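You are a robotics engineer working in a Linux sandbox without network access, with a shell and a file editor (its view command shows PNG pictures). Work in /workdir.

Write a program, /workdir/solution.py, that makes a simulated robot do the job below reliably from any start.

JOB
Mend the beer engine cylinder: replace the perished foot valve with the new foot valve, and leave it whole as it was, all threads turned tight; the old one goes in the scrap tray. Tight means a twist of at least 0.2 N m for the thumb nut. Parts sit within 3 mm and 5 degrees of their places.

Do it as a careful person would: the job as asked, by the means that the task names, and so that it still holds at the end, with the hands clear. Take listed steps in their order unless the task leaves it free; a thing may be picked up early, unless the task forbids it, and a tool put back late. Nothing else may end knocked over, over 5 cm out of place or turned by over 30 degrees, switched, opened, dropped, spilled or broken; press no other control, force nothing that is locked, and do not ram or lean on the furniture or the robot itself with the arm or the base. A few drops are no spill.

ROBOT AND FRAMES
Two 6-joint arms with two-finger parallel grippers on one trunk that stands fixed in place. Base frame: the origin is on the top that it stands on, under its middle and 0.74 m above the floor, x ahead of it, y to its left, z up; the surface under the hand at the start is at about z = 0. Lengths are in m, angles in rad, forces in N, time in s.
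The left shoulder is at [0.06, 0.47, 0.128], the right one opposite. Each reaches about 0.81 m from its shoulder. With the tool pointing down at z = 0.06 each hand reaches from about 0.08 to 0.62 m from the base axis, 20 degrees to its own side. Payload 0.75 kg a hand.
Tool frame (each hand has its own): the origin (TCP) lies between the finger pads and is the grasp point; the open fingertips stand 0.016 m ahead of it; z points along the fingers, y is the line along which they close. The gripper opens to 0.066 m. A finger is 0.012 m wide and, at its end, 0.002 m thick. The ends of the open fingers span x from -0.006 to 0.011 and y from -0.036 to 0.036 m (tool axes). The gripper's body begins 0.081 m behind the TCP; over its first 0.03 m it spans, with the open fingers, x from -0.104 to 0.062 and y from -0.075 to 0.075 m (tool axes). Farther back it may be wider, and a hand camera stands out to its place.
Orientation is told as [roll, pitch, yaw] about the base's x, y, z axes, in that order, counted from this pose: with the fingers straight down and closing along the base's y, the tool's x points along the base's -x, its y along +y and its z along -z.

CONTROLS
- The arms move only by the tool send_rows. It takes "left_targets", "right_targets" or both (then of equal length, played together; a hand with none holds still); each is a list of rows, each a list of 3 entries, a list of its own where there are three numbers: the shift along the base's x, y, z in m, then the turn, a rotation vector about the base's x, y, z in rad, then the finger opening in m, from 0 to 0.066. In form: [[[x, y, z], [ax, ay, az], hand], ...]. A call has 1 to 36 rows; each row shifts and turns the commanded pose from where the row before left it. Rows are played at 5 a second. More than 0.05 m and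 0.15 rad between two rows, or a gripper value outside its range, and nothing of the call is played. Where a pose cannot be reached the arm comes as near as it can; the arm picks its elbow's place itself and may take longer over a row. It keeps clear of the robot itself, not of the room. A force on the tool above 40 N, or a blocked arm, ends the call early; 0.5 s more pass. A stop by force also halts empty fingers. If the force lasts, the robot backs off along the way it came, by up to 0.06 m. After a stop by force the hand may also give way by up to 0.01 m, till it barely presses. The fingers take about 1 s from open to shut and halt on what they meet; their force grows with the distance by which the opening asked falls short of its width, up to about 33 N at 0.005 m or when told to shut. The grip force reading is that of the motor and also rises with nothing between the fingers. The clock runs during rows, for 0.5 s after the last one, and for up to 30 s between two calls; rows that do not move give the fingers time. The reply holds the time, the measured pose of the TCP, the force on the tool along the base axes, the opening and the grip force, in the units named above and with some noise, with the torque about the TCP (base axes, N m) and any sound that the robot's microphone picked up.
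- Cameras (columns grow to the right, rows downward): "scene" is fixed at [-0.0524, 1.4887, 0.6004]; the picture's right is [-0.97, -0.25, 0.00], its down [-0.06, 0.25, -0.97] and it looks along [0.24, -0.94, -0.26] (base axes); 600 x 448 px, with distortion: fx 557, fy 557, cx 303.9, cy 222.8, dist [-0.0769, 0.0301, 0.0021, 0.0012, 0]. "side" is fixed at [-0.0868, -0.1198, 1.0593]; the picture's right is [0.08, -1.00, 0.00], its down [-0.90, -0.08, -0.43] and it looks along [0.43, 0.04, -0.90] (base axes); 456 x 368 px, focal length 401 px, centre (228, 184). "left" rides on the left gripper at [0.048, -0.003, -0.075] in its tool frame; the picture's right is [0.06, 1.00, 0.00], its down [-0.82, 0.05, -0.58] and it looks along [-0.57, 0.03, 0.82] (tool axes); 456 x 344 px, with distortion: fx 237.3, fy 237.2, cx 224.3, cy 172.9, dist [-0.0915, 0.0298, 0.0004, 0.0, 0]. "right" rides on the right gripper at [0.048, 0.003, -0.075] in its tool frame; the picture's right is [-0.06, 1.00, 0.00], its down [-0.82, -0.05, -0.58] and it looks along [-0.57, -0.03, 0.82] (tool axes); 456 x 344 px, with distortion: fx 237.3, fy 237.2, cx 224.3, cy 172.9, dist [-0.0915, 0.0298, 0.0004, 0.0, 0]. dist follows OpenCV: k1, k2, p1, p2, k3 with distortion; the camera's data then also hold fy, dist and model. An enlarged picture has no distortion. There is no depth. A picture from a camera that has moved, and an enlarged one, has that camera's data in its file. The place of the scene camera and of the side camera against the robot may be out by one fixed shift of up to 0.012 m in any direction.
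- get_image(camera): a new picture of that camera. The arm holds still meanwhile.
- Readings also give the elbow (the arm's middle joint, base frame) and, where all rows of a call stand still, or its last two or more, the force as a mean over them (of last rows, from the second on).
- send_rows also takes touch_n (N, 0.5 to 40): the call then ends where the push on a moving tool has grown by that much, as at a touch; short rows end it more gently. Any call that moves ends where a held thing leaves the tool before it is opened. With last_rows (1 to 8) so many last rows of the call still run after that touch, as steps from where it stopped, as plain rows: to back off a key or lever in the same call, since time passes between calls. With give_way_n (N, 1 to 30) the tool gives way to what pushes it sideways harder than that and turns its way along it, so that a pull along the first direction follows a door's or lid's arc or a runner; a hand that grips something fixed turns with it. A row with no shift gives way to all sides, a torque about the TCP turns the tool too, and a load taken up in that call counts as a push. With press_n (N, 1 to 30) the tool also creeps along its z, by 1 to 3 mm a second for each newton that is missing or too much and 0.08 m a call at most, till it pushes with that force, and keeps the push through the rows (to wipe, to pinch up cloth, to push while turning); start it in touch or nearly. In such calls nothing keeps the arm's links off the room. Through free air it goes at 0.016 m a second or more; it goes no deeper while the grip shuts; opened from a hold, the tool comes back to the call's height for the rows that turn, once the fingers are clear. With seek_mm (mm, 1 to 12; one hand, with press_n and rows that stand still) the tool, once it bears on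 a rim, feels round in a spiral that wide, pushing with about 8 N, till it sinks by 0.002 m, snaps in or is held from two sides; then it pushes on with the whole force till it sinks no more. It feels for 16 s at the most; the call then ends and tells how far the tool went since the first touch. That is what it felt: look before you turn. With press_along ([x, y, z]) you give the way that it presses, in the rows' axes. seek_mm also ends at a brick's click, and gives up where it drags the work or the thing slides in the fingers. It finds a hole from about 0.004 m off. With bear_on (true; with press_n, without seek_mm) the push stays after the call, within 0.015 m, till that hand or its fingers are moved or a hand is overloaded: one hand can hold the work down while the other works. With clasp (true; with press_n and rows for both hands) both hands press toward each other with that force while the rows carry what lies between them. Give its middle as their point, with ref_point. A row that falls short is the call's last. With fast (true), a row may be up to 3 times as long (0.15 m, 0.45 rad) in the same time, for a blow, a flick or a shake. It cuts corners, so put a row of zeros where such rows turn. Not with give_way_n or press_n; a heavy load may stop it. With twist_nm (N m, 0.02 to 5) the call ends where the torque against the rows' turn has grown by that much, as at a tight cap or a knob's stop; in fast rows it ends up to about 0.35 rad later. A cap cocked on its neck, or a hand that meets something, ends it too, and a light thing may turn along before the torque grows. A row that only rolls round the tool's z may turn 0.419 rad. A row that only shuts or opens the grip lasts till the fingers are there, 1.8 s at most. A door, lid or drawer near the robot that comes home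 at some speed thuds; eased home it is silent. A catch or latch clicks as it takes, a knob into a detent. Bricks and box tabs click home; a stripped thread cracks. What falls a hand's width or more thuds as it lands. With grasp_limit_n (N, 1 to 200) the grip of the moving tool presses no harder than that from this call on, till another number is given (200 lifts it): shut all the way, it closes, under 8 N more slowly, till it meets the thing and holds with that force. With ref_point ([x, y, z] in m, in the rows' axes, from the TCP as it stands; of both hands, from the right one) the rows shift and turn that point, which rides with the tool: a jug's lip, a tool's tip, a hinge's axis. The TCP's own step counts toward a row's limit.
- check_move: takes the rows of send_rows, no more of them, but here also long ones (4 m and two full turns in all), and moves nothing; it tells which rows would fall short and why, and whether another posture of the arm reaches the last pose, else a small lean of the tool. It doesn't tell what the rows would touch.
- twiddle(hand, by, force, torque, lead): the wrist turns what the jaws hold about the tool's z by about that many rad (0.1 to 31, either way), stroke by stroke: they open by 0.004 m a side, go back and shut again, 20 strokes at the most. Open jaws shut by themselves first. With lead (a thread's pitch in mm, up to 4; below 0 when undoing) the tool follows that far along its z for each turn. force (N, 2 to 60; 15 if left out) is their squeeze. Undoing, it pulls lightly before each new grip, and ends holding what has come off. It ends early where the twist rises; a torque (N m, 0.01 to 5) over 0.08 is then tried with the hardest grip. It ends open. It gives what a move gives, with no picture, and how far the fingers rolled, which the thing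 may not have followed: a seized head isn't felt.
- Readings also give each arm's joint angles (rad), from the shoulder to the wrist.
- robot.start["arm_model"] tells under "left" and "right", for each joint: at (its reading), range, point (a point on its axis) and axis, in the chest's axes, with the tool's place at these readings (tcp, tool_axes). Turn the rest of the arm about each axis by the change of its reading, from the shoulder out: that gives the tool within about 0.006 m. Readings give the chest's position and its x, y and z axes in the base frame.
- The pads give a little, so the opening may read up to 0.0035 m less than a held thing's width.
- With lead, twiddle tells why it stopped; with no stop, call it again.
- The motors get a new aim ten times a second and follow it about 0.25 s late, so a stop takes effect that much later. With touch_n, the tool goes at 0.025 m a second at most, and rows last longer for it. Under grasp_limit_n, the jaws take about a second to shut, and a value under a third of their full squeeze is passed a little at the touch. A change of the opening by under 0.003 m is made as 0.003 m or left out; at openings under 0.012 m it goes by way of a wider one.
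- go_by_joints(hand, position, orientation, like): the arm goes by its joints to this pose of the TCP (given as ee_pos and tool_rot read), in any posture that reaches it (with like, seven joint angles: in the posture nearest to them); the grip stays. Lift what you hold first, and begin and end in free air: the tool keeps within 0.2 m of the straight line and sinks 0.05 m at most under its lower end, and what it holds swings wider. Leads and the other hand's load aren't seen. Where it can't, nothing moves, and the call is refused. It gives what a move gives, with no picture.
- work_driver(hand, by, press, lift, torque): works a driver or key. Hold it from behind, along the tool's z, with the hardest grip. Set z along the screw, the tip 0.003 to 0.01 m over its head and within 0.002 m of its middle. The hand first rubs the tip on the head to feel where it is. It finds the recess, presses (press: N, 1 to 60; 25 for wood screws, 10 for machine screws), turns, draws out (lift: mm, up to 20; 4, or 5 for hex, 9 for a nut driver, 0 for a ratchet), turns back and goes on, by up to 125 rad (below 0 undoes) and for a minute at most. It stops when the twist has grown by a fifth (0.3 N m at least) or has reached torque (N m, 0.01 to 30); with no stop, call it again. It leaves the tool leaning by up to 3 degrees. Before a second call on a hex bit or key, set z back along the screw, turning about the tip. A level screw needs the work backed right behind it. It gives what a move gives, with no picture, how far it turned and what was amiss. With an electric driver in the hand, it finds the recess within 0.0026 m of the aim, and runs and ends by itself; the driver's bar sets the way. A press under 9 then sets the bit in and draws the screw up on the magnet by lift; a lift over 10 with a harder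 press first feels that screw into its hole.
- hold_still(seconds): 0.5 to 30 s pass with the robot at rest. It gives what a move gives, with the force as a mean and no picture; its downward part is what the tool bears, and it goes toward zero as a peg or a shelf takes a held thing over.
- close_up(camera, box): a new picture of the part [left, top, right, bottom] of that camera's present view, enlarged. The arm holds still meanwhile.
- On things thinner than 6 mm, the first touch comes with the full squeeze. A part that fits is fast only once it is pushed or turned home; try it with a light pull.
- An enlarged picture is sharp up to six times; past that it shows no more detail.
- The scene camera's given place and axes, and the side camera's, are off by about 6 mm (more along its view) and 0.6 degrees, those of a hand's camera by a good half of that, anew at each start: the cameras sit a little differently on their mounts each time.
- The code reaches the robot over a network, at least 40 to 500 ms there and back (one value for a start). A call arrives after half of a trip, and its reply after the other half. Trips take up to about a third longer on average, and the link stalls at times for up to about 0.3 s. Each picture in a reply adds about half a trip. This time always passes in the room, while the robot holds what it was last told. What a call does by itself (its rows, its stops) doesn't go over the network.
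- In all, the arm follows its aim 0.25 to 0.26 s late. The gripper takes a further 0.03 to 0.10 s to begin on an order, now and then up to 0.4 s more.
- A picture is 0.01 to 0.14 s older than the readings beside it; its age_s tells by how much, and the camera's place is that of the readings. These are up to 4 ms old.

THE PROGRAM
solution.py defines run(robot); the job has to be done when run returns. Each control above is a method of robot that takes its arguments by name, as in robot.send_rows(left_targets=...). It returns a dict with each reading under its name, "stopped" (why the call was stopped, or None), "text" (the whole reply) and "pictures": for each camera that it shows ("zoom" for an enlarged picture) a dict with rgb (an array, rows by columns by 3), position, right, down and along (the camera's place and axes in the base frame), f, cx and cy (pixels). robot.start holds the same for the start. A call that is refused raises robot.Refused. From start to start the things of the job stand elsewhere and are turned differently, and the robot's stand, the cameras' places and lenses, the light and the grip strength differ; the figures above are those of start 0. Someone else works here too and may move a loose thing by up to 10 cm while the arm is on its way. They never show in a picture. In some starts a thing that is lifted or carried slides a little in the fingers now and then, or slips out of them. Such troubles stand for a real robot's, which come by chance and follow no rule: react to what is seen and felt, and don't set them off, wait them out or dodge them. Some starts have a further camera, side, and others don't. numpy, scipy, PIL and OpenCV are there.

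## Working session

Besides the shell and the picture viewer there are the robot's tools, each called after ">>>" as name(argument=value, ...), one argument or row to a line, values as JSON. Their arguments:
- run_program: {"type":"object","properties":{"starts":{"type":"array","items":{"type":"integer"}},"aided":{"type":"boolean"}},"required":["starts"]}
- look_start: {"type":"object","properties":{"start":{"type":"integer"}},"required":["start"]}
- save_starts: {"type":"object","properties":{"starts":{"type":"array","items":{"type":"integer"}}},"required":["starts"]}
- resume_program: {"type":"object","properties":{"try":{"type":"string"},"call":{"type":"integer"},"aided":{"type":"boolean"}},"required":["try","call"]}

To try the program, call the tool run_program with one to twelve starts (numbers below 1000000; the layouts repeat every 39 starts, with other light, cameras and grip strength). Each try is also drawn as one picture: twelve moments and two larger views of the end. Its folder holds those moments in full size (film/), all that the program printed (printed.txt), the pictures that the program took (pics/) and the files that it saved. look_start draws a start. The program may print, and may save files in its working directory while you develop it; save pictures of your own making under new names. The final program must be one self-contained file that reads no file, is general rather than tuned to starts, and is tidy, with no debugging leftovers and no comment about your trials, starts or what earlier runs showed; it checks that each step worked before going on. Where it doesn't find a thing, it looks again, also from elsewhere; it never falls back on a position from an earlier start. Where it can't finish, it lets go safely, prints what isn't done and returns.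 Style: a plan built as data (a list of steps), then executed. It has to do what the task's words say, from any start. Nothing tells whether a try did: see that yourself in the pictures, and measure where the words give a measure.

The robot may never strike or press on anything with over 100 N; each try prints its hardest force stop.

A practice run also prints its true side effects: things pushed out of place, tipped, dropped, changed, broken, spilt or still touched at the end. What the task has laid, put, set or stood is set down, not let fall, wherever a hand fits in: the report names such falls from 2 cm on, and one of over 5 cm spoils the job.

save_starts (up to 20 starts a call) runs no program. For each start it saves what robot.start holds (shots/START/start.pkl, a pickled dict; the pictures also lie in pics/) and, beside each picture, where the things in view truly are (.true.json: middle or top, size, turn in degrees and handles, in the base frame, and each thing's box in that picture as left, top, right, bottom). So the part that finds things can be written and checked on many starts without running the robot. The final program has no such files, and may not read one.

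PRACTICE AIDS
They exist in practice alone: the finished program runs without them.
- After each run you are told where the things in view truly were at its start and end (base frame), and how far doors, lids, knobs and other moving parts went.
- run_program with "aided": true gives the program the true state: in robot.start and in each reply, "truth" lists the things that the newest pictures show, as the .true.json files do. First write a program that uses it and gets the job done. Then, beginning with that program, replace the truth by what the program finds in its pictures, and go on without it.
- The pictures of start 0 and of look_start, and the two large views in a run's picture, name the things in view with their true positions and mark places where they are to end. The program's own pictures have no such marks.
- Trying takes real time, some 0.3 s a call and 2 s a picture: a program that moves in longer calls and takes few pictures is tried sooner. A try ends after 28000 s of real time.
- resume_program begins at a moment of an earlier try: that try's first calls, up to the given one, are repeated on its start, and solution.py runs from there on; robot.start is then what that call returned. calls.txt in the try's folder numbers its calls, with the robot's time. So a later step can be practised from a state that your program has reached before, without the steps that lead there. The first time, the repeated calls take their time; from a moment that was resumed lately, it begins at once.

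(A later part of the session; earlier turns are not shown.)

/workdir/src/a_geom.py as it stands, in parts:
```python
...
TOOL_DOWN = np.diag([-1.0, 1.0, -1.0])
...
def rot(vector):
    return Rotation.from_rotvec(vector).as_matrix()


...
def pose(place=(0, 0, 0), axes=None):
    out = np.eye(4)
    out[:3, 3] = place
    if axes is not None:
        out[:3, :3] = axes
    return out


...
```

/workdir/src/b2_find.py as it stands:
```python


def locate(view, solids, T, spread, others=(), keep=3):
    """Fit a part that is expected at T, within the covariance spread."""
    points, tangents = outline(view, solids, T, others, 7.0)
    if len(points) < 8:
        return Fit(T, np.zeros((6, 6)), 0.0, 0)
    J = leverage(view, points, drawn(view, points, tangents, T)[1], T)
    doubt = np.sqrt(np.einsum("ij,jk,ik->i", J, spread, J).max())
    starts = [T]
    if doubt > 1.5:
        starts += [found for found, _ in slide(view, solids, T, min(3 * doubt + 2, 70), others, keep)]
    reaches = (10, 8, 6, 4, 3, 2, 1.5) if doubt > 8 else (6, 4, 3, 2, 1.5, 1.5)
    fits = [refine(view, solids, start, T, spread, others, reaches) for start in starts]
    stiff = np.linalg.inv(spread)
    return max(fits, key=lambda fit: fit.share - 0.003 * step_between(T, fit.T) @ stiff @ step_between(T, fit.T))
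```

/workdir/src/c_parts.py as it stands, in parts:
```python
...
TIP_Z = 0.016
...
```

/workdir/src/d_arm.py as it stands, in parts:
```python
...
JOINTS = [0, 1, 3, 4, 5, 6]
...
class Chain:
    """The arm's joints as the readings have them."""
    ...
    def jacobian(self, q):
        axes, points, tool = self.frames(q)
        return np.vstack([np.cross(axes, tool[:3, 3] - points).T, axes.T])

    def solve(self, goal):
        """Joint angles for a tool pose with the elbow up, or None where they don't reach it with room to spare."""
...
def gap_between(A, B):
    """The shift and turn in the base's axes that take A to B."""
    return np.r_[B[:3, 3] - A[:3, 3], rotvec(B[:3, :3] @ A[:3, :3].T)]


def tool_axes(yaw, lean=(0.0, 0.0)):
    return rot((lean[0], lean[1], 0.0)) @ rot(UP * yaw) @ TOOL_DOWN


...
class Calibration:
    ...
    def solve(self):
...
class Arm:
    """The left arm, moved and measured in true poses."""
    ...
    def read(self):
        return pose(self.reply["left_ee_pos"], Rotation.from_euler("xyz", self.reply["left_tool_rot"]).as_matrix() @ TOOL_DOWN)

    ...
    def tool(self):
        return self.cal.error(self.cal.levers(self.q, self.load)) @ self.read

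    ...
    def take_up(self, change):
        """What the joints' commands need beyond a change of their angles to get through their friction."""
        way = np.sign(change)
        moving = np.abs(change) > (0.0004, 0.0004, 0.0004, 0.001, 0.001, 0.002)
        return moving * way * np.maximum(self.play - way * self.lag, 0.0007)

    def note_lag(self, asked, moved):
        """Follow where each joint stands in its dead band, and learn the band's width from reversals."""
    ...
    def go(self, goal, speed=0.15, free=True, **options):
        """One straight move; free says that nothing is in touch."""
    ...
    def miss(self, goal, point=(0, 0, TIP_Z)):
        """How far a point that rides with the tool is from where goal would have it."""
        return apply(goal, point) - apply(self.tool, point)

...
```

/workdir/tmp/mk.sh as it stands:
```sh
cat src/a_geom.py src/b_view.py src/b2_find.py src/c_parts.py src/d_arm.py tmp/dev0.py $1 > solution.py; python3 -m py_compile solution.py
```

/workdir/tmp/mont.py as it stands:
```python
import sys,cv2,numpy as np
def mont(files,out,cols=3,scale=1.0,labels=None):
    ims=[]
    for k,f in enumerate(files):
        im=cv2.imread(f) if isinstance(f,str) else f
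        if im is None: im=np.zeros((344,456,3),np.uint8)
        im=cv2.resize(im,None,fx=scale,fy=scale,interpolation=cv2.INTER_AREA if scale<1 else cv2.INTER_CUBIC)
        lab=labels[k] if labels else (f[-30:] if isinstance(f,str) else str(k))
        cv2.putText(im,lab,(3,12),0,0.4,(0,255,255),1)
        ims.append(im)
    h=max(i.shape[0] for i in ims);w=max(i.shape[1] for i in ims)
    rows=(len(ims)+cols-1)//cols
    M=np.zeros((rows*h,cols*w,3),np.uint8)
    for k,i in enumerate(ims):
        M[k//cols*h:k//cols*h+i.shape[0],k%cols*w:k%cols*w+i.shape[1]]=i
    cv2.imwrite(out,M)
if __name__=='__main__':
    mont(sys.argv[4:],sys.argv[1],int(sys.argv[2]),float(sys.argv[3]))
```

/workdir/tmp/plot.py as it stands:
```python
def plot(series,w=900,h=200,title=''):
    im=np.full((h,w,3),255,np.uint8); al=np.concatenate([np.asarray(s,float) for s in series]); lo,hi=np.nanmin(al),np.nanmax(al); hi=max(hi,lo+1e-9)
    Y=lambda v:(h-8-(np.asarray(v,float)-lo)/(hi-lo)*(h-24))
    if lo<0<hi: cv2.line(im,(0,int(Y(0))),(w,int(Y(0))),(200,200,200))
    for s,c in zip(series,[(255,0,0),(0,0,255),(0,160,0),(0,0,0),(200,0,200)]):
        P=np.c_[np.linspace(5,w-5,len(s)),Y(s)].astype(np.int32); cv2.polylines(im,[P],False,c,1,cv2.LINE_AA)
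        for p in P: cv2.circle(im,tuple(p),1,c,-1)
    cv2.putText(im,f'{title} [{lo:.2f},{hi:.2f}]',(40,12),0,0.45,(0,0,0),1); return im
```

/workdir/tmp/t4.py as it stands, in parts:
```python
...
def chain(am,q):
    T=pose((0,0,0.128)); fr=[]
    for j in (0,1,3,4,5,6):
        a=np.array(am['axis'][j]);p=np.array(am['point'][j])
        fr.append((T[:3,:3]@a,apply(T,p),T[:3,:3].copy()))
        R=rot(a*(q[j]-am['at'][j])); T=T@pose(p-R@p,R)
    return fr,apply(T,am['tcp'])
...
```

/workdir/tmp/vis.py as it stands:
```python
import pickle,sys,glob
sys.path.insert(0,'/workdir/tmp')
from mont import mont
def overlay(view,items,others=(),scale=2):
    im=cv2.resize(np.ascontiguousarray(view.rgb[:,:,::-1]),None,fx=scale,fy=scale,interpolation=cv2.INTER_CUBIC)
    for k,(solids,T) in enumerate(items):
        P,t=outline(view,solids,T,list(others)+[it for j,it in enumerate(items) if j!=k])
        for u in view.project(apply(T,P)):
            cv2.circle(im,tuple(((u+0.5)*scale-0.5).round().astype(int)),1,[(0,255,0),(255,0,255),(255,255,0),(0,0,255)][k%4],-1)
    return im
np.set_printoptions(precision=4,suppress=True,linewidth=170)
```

```bash
cd /workdir/runs/008_start3; cat log.txt | cut -c1-420; python3 ../../tmp/mont.py ../../tmp/m.png 4 0.75 fc_o.png n0_o.png n1_o.png n3_o.png p0.png p1.png p2.png p4.png
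```

```text
s0 sight share 0.74 500 tool surprise [ 2.9 -8.7 -3.3] [ 4.  -0.6 -2.5]
s1 sight share 0.73 530 tool surprise [0.2 0.2 0.2] [-0.   0.3 -0.1]
s2 sight share 0.76 502 tool surprise [-0.8  1.4 -0.6] [ 0.2 -0.2 -0.1]
fc fingers 0.92 176 [ 0.1 -0.3 -1.5] [ 0.2 -0.1  0.1]
s3 sight share 0.69 527 tool surprise [ 0.7 -0.4  0.5] [-0.1 -0.1 -0. ]
cal [-0.2  0.  -0.5  4.2 -0.4  1.6  0.  -0.   0.8  0.3] [ 0.1 -0.3 -0.2] [-0.6 -2.2  2.2] [0.1 0.3 0.1] [-2.8 -8.7] -1.0
n0 sight share 0.76 320 tool surprise [-0.4 -0.1  0.7] [-0.  0.  0.]
z0.215 t=19 p=[ -1.3  51.8 210.9] yaw=-89.6 lean=[0.6 0.4] F=[0.5, 0.4, 1.8] Tq=[0.07, 0.01, -0.03] o=36.1 gf=0.1 st=None
z0.215 t=20 p=[ -0.4  48.6 214.8] yaw=-90.0 lean=[-0.2  0.1] F=[0.9, -0.6, -1.9] Tq=[0.01, 0.03, 0.06] o=36.1 gf=0.1 st=None
z0.215 t=21 p=[  1.4  52.  215.7] yaw=-89.8 lean=[ 0.2 -0.1] F=[1.1, -2.8, 0.7] Tq=[-0.02, -0.01, 0.01] o=36.1 gf=0.1 st=None
z0.215 t=22 p=[ -0.3  49.9 214.2] yaw=-89.8 lean=[ 0.  -0.1] F=[0.1, 0.1, 1.1] Tq=[-0.01, -0.03, -0.04] o=36.1 gf=0.2 st=None
z0.215 t=23 p=[ -0.   49.9 213.8] yaw=-89.9 lean=[-0.1  0.3] F=[-2.3, 1.5, -0.7] Tq=[0.04, -0.02, 0.04] o=36.1 gf=0.1 st=None
play [5.  8.  7.3 2.1 1.2 2.9]
z0.2 t=24 p=[  0.7  51.9 199.9] yaw=-89.8 lean=[0.1 0.1] F=[-0.1, -0.1, 1.4] Tq=[-0.02, 0.06, 0.07] o=36.1 gf=0.1 st=None
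z0.2 t=24 p=[  1.8  49.8 199.8] yaw=-90.0 lean=[0.2 0.1] F=[-1.6, 4.0, -1.4] Tq=[-0.03, 0.01, -0.04] o=36.1 gf=0.0 st=None
z0.2 t=25 p=[  0.1  50.  200.3] yaw=-90.2 lean=[-0.1 -0.1] F=[2.5, -1.9, 1.1] Tq=[0.05, -0.01, -0.01] o=36.1 gf=0.0 st=None
play [5.7 7.6 5.8 2.2 1.2 2.9]
n1 sight share 0.74 301 tool surprise [-0.1 -0.3  0. ] [-0. -0. -0.]
z0.183 t=26 p=[  0.1  50.8 183.6] yaw=-89.8 lean=[-0.2 -0.3] F=[-0.3, -0.5, 2.5] Tq=[0.03, 0.0, 0.0] o=36.1 gf=0.1 st=None
z0.183 t=27 p=[ -0.8  49.9 181.9] yaw=-90.0 lean=[0.3 0.4] F=[-1.8, 2.0, -1.1] Tq=[0.0, -0.04, 0.02] o=36.1 gf=0.0 st=None
z0.183 t=28 p=[ -0.7  49.7 184.5] yaw=-90.1 lean=[-0.3 -0.2] F=[1.4, -2.4, 0.3] Tq=[-0.01, 0.02, 0.07] o=36.1 gf=0.1 st=None
z0.183 t=29 p=[  0.3  50.5 181.9] yaw=-90.1 lean=[0.3 0.1] F=[-2.0, 2.0, -0.6] Tq=[-0.01, -0.01, -0.04] o=35.9 gf=0.2 st=None
z0.183 t=30 p=[  0.3  49.4 182.7] yaw=-90.1 lean=[-0. -0.] F=[2.0, 0.2, -1.1] Tq=[0.04, -0.01, -0.05] o=36.1 gf=0.1 st=None
play [6.3 7.1 5.3 1.8 1.  3.1]
n2 sight share 0.71 305 tool surprise [-0.1  0.   0.1] [-0.  0. -0.]
 t=30 p=[  0.3  49.3 182.7] yaw=-90.1 lean=[ 0. -0.] F=[2.0, 0.2, -1.1] Tq=[0.04, -0.01, -0.05] o=36.1 gf=0.1 st=None
STATE A time 29.7
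shut t=31 p=[ -0.3  49.3 182.9] yaw=-90.1 lean=[0.1 0.1] F=[2.4, 0.4, -0.9] Tq=[0.02, 0.06, -0.05] o=24.4 gf=32.9 st=None
n3 sight share 0.71 286 tool surprise [ 0.  -0.1  0.2] [-0.  -0.  -0.1]
tw t=114 p=[  2.6  50.7 186.6] yaw=-5.0 lean=[-1.5  0. ] F=[-0.4, 2.6, 3.2] Tq=[-0.2, 0.0, -0.02] o=65.3 gf=0.1 st=None
   TEXT: fingers rolled: -4.643 | strokes: 4
      foot valve [-57.  117.6  17. ] [0.028, 0.028, 0.034] yaw 22.0 tilt 0
      steel barrel [ 0. -0. 98.] [0.056, 0.056, 0.115] yaw -83.0 tilt 0
      piston [ -0.1  -1.  136. ] [0.049, 0.049, 0.152] yaw -71.0 tilt 1
      top cover [ -0.1  -1.  165. ] [0.126, 0.058, 0.032] yaw -83.0 tilt 0
      thumb nut [  0.3  50.2 173. ] [0.026, 0.026, 0.014] yaw 177.0 tilt 0
      thumb nut [ -0.3 -50.2 172. ] [0.026, 0.026, 0.014] yaw -84.0 tilt 0
tw t=153 p=[  2.1  50.4 186.3] yaw=-7.5 lean=[-1.4 -0.5] F=[0.2, -0.5, -0.9] Tq=[0.01, 0.01, 0.02] o=38.3 gf=0.2 st=None
   TEXT: fingers rolled: -6.283 | strokes: 4
      foot valve [-57.  117.6  17. ] [0.028, 0.028, 0.034] yaw 22.0 tilt 0
      steel barrel [ 0. -0. 98.] [0.056, 0.056, 0.115] yaw -83.0 tilt 0
      piston [  1.   -0.1 136. ] [0.049, 0.049, 0.152] yaw -71.0 tilt 0
      top cover [  0.  -0. 165.] [0.126, 0.058, 0.032] yaw -83.0 tilt 0
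      thumb nut [  0.3  50.2 174. ] [0.026, 0.026, 0.014] yaw 172.0 tilt 0
      thumb nut [ -0.3 -50.2 172. ] [0.026, 0.026, 0.014] yaw -84.0 tilt 0
tw t=192 p=[  0.7  50.6 187.2] yaw=-10.2 lean=[-1.5 -0.6] F=[0.0, 0.5, 0.1] Tq=[-0.02, 0.0, 0.0] o=37.8 gf=0.0 st=None
   TEXT: fingers rolled: -6.283 | strokes: 4
      foot valve [-57.  117.6  17. ] [0.028, 0.028, 0.034] yaw 22.0 tilt 0
      steel barrel [ 0. -0. 98.] [0.056, 0.056, 0.115] yaw -83.0 tilt 0
      piston [  1.   -0.1 136. ] [0.049, 0.049, 0.152] yaw -71.0 tilt 0
      top cover [  0.  -0. 165.] [0.126, 0.058, 0.032] yaw -83.0 tilt 0
      thumb nut [  0.3  50.2 175. ] [0.026, 0.026, 0.014] yaw 164.0 tilt 0
      thumb nut [ -0.3 -50.2 172. ] [0.026, 0.026, 0.014] yaw -84.0 tilt 0
```

View /workdir/tmp/m.png

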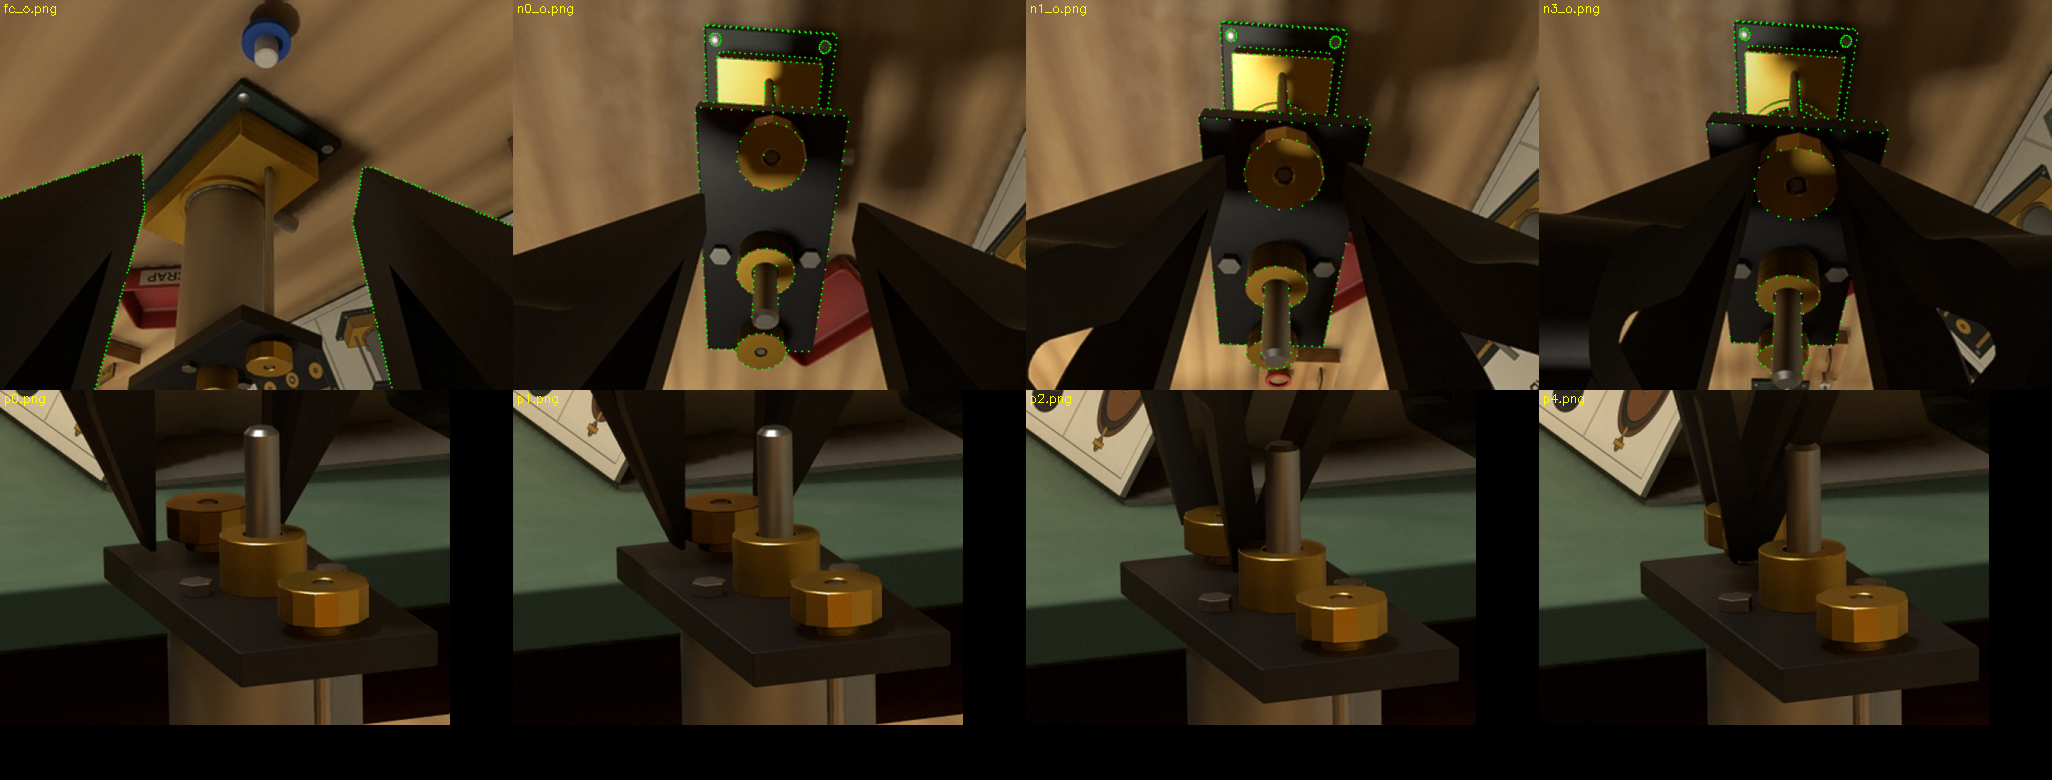

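```bash
cd /workdir; cat >> tmp/plot.py <<'E'
def scatter(x,y,w=300,h=260,title='',lim=None):
    im=np.full((h,w,3),255,np.uint8); x=np.asarray(x);y=np.asarray(y)
    x0,x1,y0,y1=lim or (x.min(),x.max(),y.min(),y.max())
    X=lambda v:int(5+(v-x0)/(x1-x0)*(w-10)); Y=lambda v:int(h-5-(v-y0)/(y1-y0)*(h-25))
    cv2.line(im,(X(0),0),(X(0),h),(200,200,200)); cv2.line(im,(0,Y(0)),(w,Y(0)),(200,200,200))
    for k,(a,b) in enumerate(zip(x,y)): cv2.circle(im,(X(a),Y(b)),2,(255,0,0) if k<len(x)/2 else (0,0,255),-1)
    cv2.putText(im,f'{title} x[{x0:.1f},{x1:.1f}] y[{y0:.1f},{y1:.1f}]',(20,12),0,0.38,(0,0,0),1); return im
E
cat > tmp/t7.py <<'E'
exec(open('src/a_geom.py').read()+open('src/b_view.py').read()+open('src/c_parts.py').read()+open('src/d_arm.py').read()+open('tmp/vis.py').read()+open('tmp/plot.py').read())
ims=[]
for st in (0,23):
    log,am=pickle.load(open(f'runs/007_start{st}/log.pkl','rb')); ch=Chain(am,np.array([0,0,.128]))
    rd=lambda r:pose(r['left_ee_pos'],Rotation.from_euler('xyz',r['left_tool_rot']).as_matrix()@TOOL_DOWN)
    cmd=rd(log[0][1]); L=[];D=[];Tq=[];prev=cmd.copy();big=[]
    for rows,r in log[1:]:
        for d,w,g in rows: cmd=pose(cmd[:3,3]+d,rot(w)@cmd[:3,:3])
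        T=rd(r); J=ch.jacobian(np.array(r['left_joint angles'])[JOINTS])
        L.append(np.linalg.solve(J,gap_between(T,cmd))); D.append(np.linalg.solve(J,gap_between(prev,T))); prev=T; Tq.append(J.T@np.r_[r['left_ft_force'],r['left_wrist_torque']]); big.append(np.abs(D[-1]).max()>0.05)
    k=~np.array(big); L=np.array(L)[k]*1000;D=np.array(D)[k]*1000;Tq=np.array(Tq)[k]
    h=len(L)//2
    for s in (slice(0,h),slice(h,None)):
        for j in range(6):
            a=np.polyfit(L[s,j],Tq[s,j],1); print(st,j,'kp',(a[0]*1000).round(0),'zero',(-a[1]/a[0]).round(1),end=' | ')
        print()
    ims+=[scatter(L[:,j],Tq[:,j],title=f'j{j} lag/tq') for j in range(6)]+[scatter(L[:,j],D[:,j],title=f'j{j} lag/move') for j in range(6)]
mont(ims,'tmp/m.png',6)
E
python3 tmp/t7.py
```

```text
0 0 kp -15.0 zero 6.2 | 0 1 kp 9.0 zero -14.7 | 0 2 kp -96.0 zero -6.8 | 0 3 kp -5.0 zero -2.5 | 0 4 kp 72.0 zero 1.3 | 0 5 kp -6.0 zero 4.3 | 
0 0 kp -15.0 zero 13.8 | 0 1 kp -7.0 zero 13.6 | 0 2 kp -91.0 zero -3.9 | 0 3 kp 6.0 zero -22.5 | 0 4 kp 4.0 zero -3.0 | 0 5 kp -5.0 zero 23.6 | 
23 0 kp -12.0 zero 1.6 | 23 1 kp 5.0 zero -32.8 | 23 2 kp -91.0 zero -3.9 | 23 3 kp -8.0 zero 6.4 | 23 4 kp 49.0 zero 2.7 | 23 5 kp -5.0 zero -0.8 | 
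23 0 kp -15.0 zero 6.1 | 23 1 kp -4.0 zero 20.0 | 23 2 kp -84.0 zero -7.9 | 23 3 kp 10.0 zero -12.2 | 23 4 kp 23.0 zero -3.0 | 23 5 kp -4.0 zero 11.2 | 
```

View /workdir/tmp/m.png

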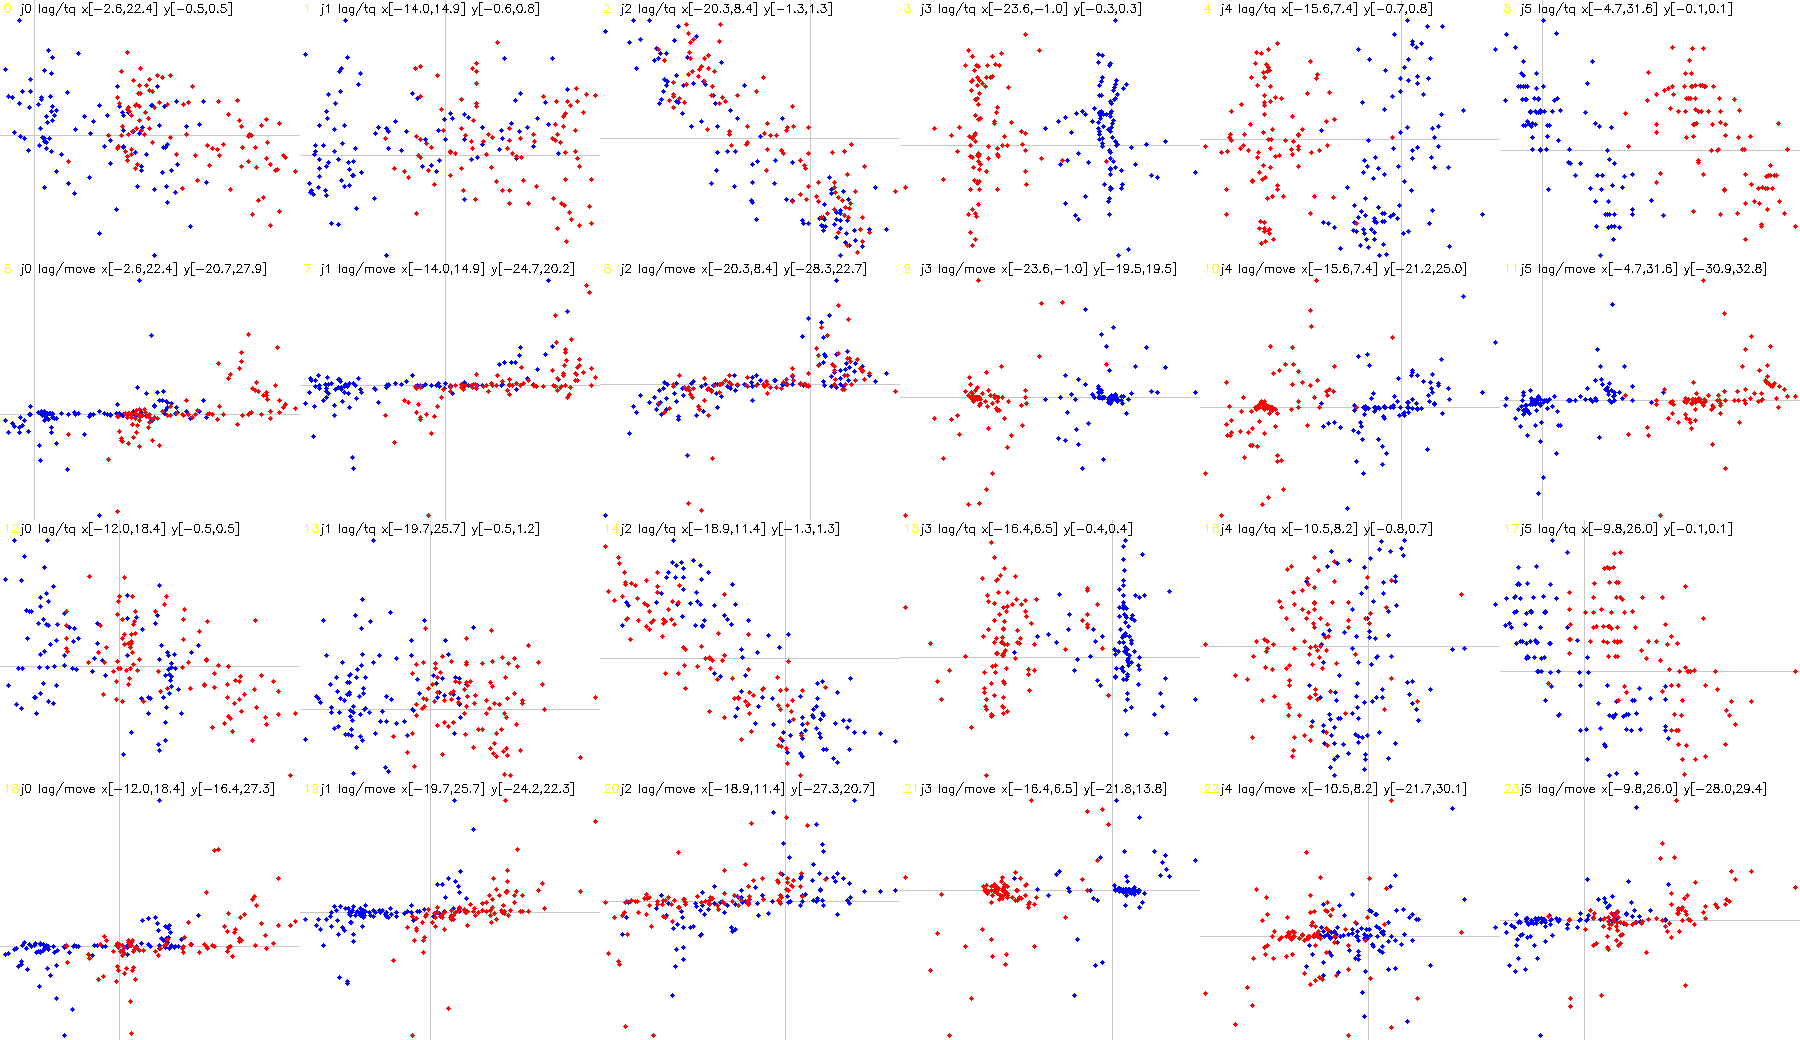

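```bash
cd /workdir; cat > tmp/e6.py <<'E'
def run(robot):
    arm=Arm(robot); rng=np.random.default_rng(0)
    def trim(goal,gain=1.0):
        J=arm.chain.jacobian(arm.q); miss=arm.miss(goal)
        lever=J[:3]+np.cross(J[3:].T,arm.tool[:3,2]*TIP_Z).T
        ch=np.zeros(6); ch[3:5]=np.linalg.solve(lever[:2,3:5],miss[:2])
        ex=arm.take_up(ch)*gain; s=arm.read
        arm.rows([J@(ch+ex)]); arm.note_lag(ch+ex,np.linalg.solve(J,gap_between(s,arm.read)))
    out={}
    for P in ([0.28,0.2,0.28],[0.3,0.35,0.12]):
        arm.go(pose([P[0],P[1],0.3],tool_axes(-0.8)))
        for rep in range(4):
          for mode in ('full','half','none','trim','trim0'):
            arm.play=np.array([0.006,0.008,0.008,0.002,0.002,0.003])
            G=pose(np.array(P)+rng.normal(size=3)*0.02,tool_axes(-0.8+rng.normal()*0.2)); arm.go(pose((0,0,0.03))@G); arm.go(G); e=[]
            for i in range(5):
                e.append(np.r_[np.linalg.norm(arm.miss(G)[:2])*1000,abs(arm.miss(G)[2])*1000,np.degrees(np.linalg.norm(gap_between(arm.tool,G)[3:5]))])
                if i==4: break
                arm.play=np.array([0.006,0.008,0.008,0.002,0.002,0.003])
                if mode=='full': arm.go(G)
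                elif mode in('half','none'):
                    t=arm.take_up; arm.take_up=lambda c:t(c)*(0.6 if mode=='half' else 0); arm.go(G); del arm.take_up
                else: trim(G,1.0 if mode=='trim' else 0.4)
            out.setdefault(mode,[]).append(e)
    for m,e in out.items(): e=np.array(e); log(m,'lat',np.sqrt((e[:,:,0]**2).mean(0)).round(2),'z',e[:,:,1].mean(0).round(2),'lean',e[:,:,2].mean(0).round(2))
E
sh tmp/mk.sh tmp/e6.py
```

```text
(no output)
```

>>> run_program(
  starts=[23],
)

```text
start 23: the program ran to its end; ended at 213 s after 242 calls; force stops 5, the hardest at 71 N; side effects: none; picture: runs/009_start23/film.png
truly, at the start (base frame, m): foot valve middle [0.365, 0.06, 0.017], turned -163.0 degrees; valve cage middle [0.285, 0.215, 0.047], turned -94.0 degrees; steel barrel middle [0.285, 0.215, 0.097], turned -94.0 degrees; piston middle [0.285, 0.215, 0.136], turned -94.0 degrees; top cover middle [0.285, 0.215, 0.165], turned -94.0 degrees; thumb nut middle [0.288, 0.265, 0.172], turned -94.0 degrees; thumb nut middle [0.281, 0.165, 0.172], turned -94.0 degrees; scrap tray top [0.416, 0.221, 0.004], turned 131.0 degrees; tasting glass middle [0.276, -0.592, 0.035], turned 86.0 degrees; tasting glass middle [0.364, -0.598, 0.035], turned 86.0 degrees; tasting glass middle [0.188, -0.585, 0.035], turned 86.0 degrees; red miniature middle [0.357, -0.683, 0.053], turned -94.0 degrees; leaflet middle [0.566, -0.326, 0.133], turned -94.0 degrees; valve spindle middle [0.332, -0.19, 0.043], turned 86.0 degrees; blue miniature middle [0.352, -0.748, 0.053], turned -94.0 degrees; coil spring middle [0.274, -0.185, 0.037], turned 86.0 degrees
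truly, at the end (base frame, m): foot valve middle [0.365, 0.06, 0.017], turned -163.0 degrees; valve cage middle [0.285, 0.215, 0.047], turned -94.0 degrees; steel barrel middle [0.285, 0.215, 0.097], turned -94.0 degrees; piston middle [0.285, 0.215, 0.136], turned -94.0 degrees; top cover middle [0.285, 0.215, 0.165], turned -94.0 degrees; thumb nut middle [0.288, 0.265, 0.172], turned -95.0 degrees; thumb nut middle [0.281, 0.165, 0.172], turned -94.0 degrees; scrap tray top [0.416, 0.221, 0.004], turned 131.0 degrees; scrap tray middle [0.416, 0.221, 0.013], turned 131.0 degrees; tasting glass middle [0.276, -0.592, 0.035], turned 86.0 degrees; leaflet middle [0.603, 0.192, 0.133], turned -94.0 degrees; tasting glass middle [0.364, -0.598, 0.035], turned 86.0 degrees; tasting glass middle [0.188, -0.585, 0.035], turned 86.0 degrees; red miniature middle [0.357, -0.683, 0.053], turned -94.0 degrees; leaflet middle [0.566, -0.326, 0.133], turned -94.0 degrees; valve spindle middle [0.332, -0.19, 0.043], turned 86.0 degrees
```

```bash
cd /workdir/runs/009_start23; cat log.txt
```

```text
full lat [1.57 1.09 1.4  0.87 1.69] z [0.86 0.66 1.2  0.66 1.56] lean [0.28 0.17 0.29 0.3  0.39]
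half lat [3.81 5.46 6.35 5.93 6.1 ] z [4.47 3.11 2.65 2.46 2.59] lean [0.44 0.62 0.62 0.56 0.46]
none lat [4.87 4.73 4.51 3.41 2.51] z [1.58 1.97 1.72 0.89 0.5 ] lean [0.52 0.51 0.64 0.48 0.33]
trim lat [1.3  0.75 0.47 0.62 0.82] z [1.31 1.02 1.16 1.26 1.57] lean [0.25 0.37 0.45 0.43 0.52]
trim0 lat [1.62 1.32 0.79 0.75 0.94] z [0.74 0.95 1.16 1.22 1.57] lean [0.18 0.31 0.45 0.52 0.53]
```

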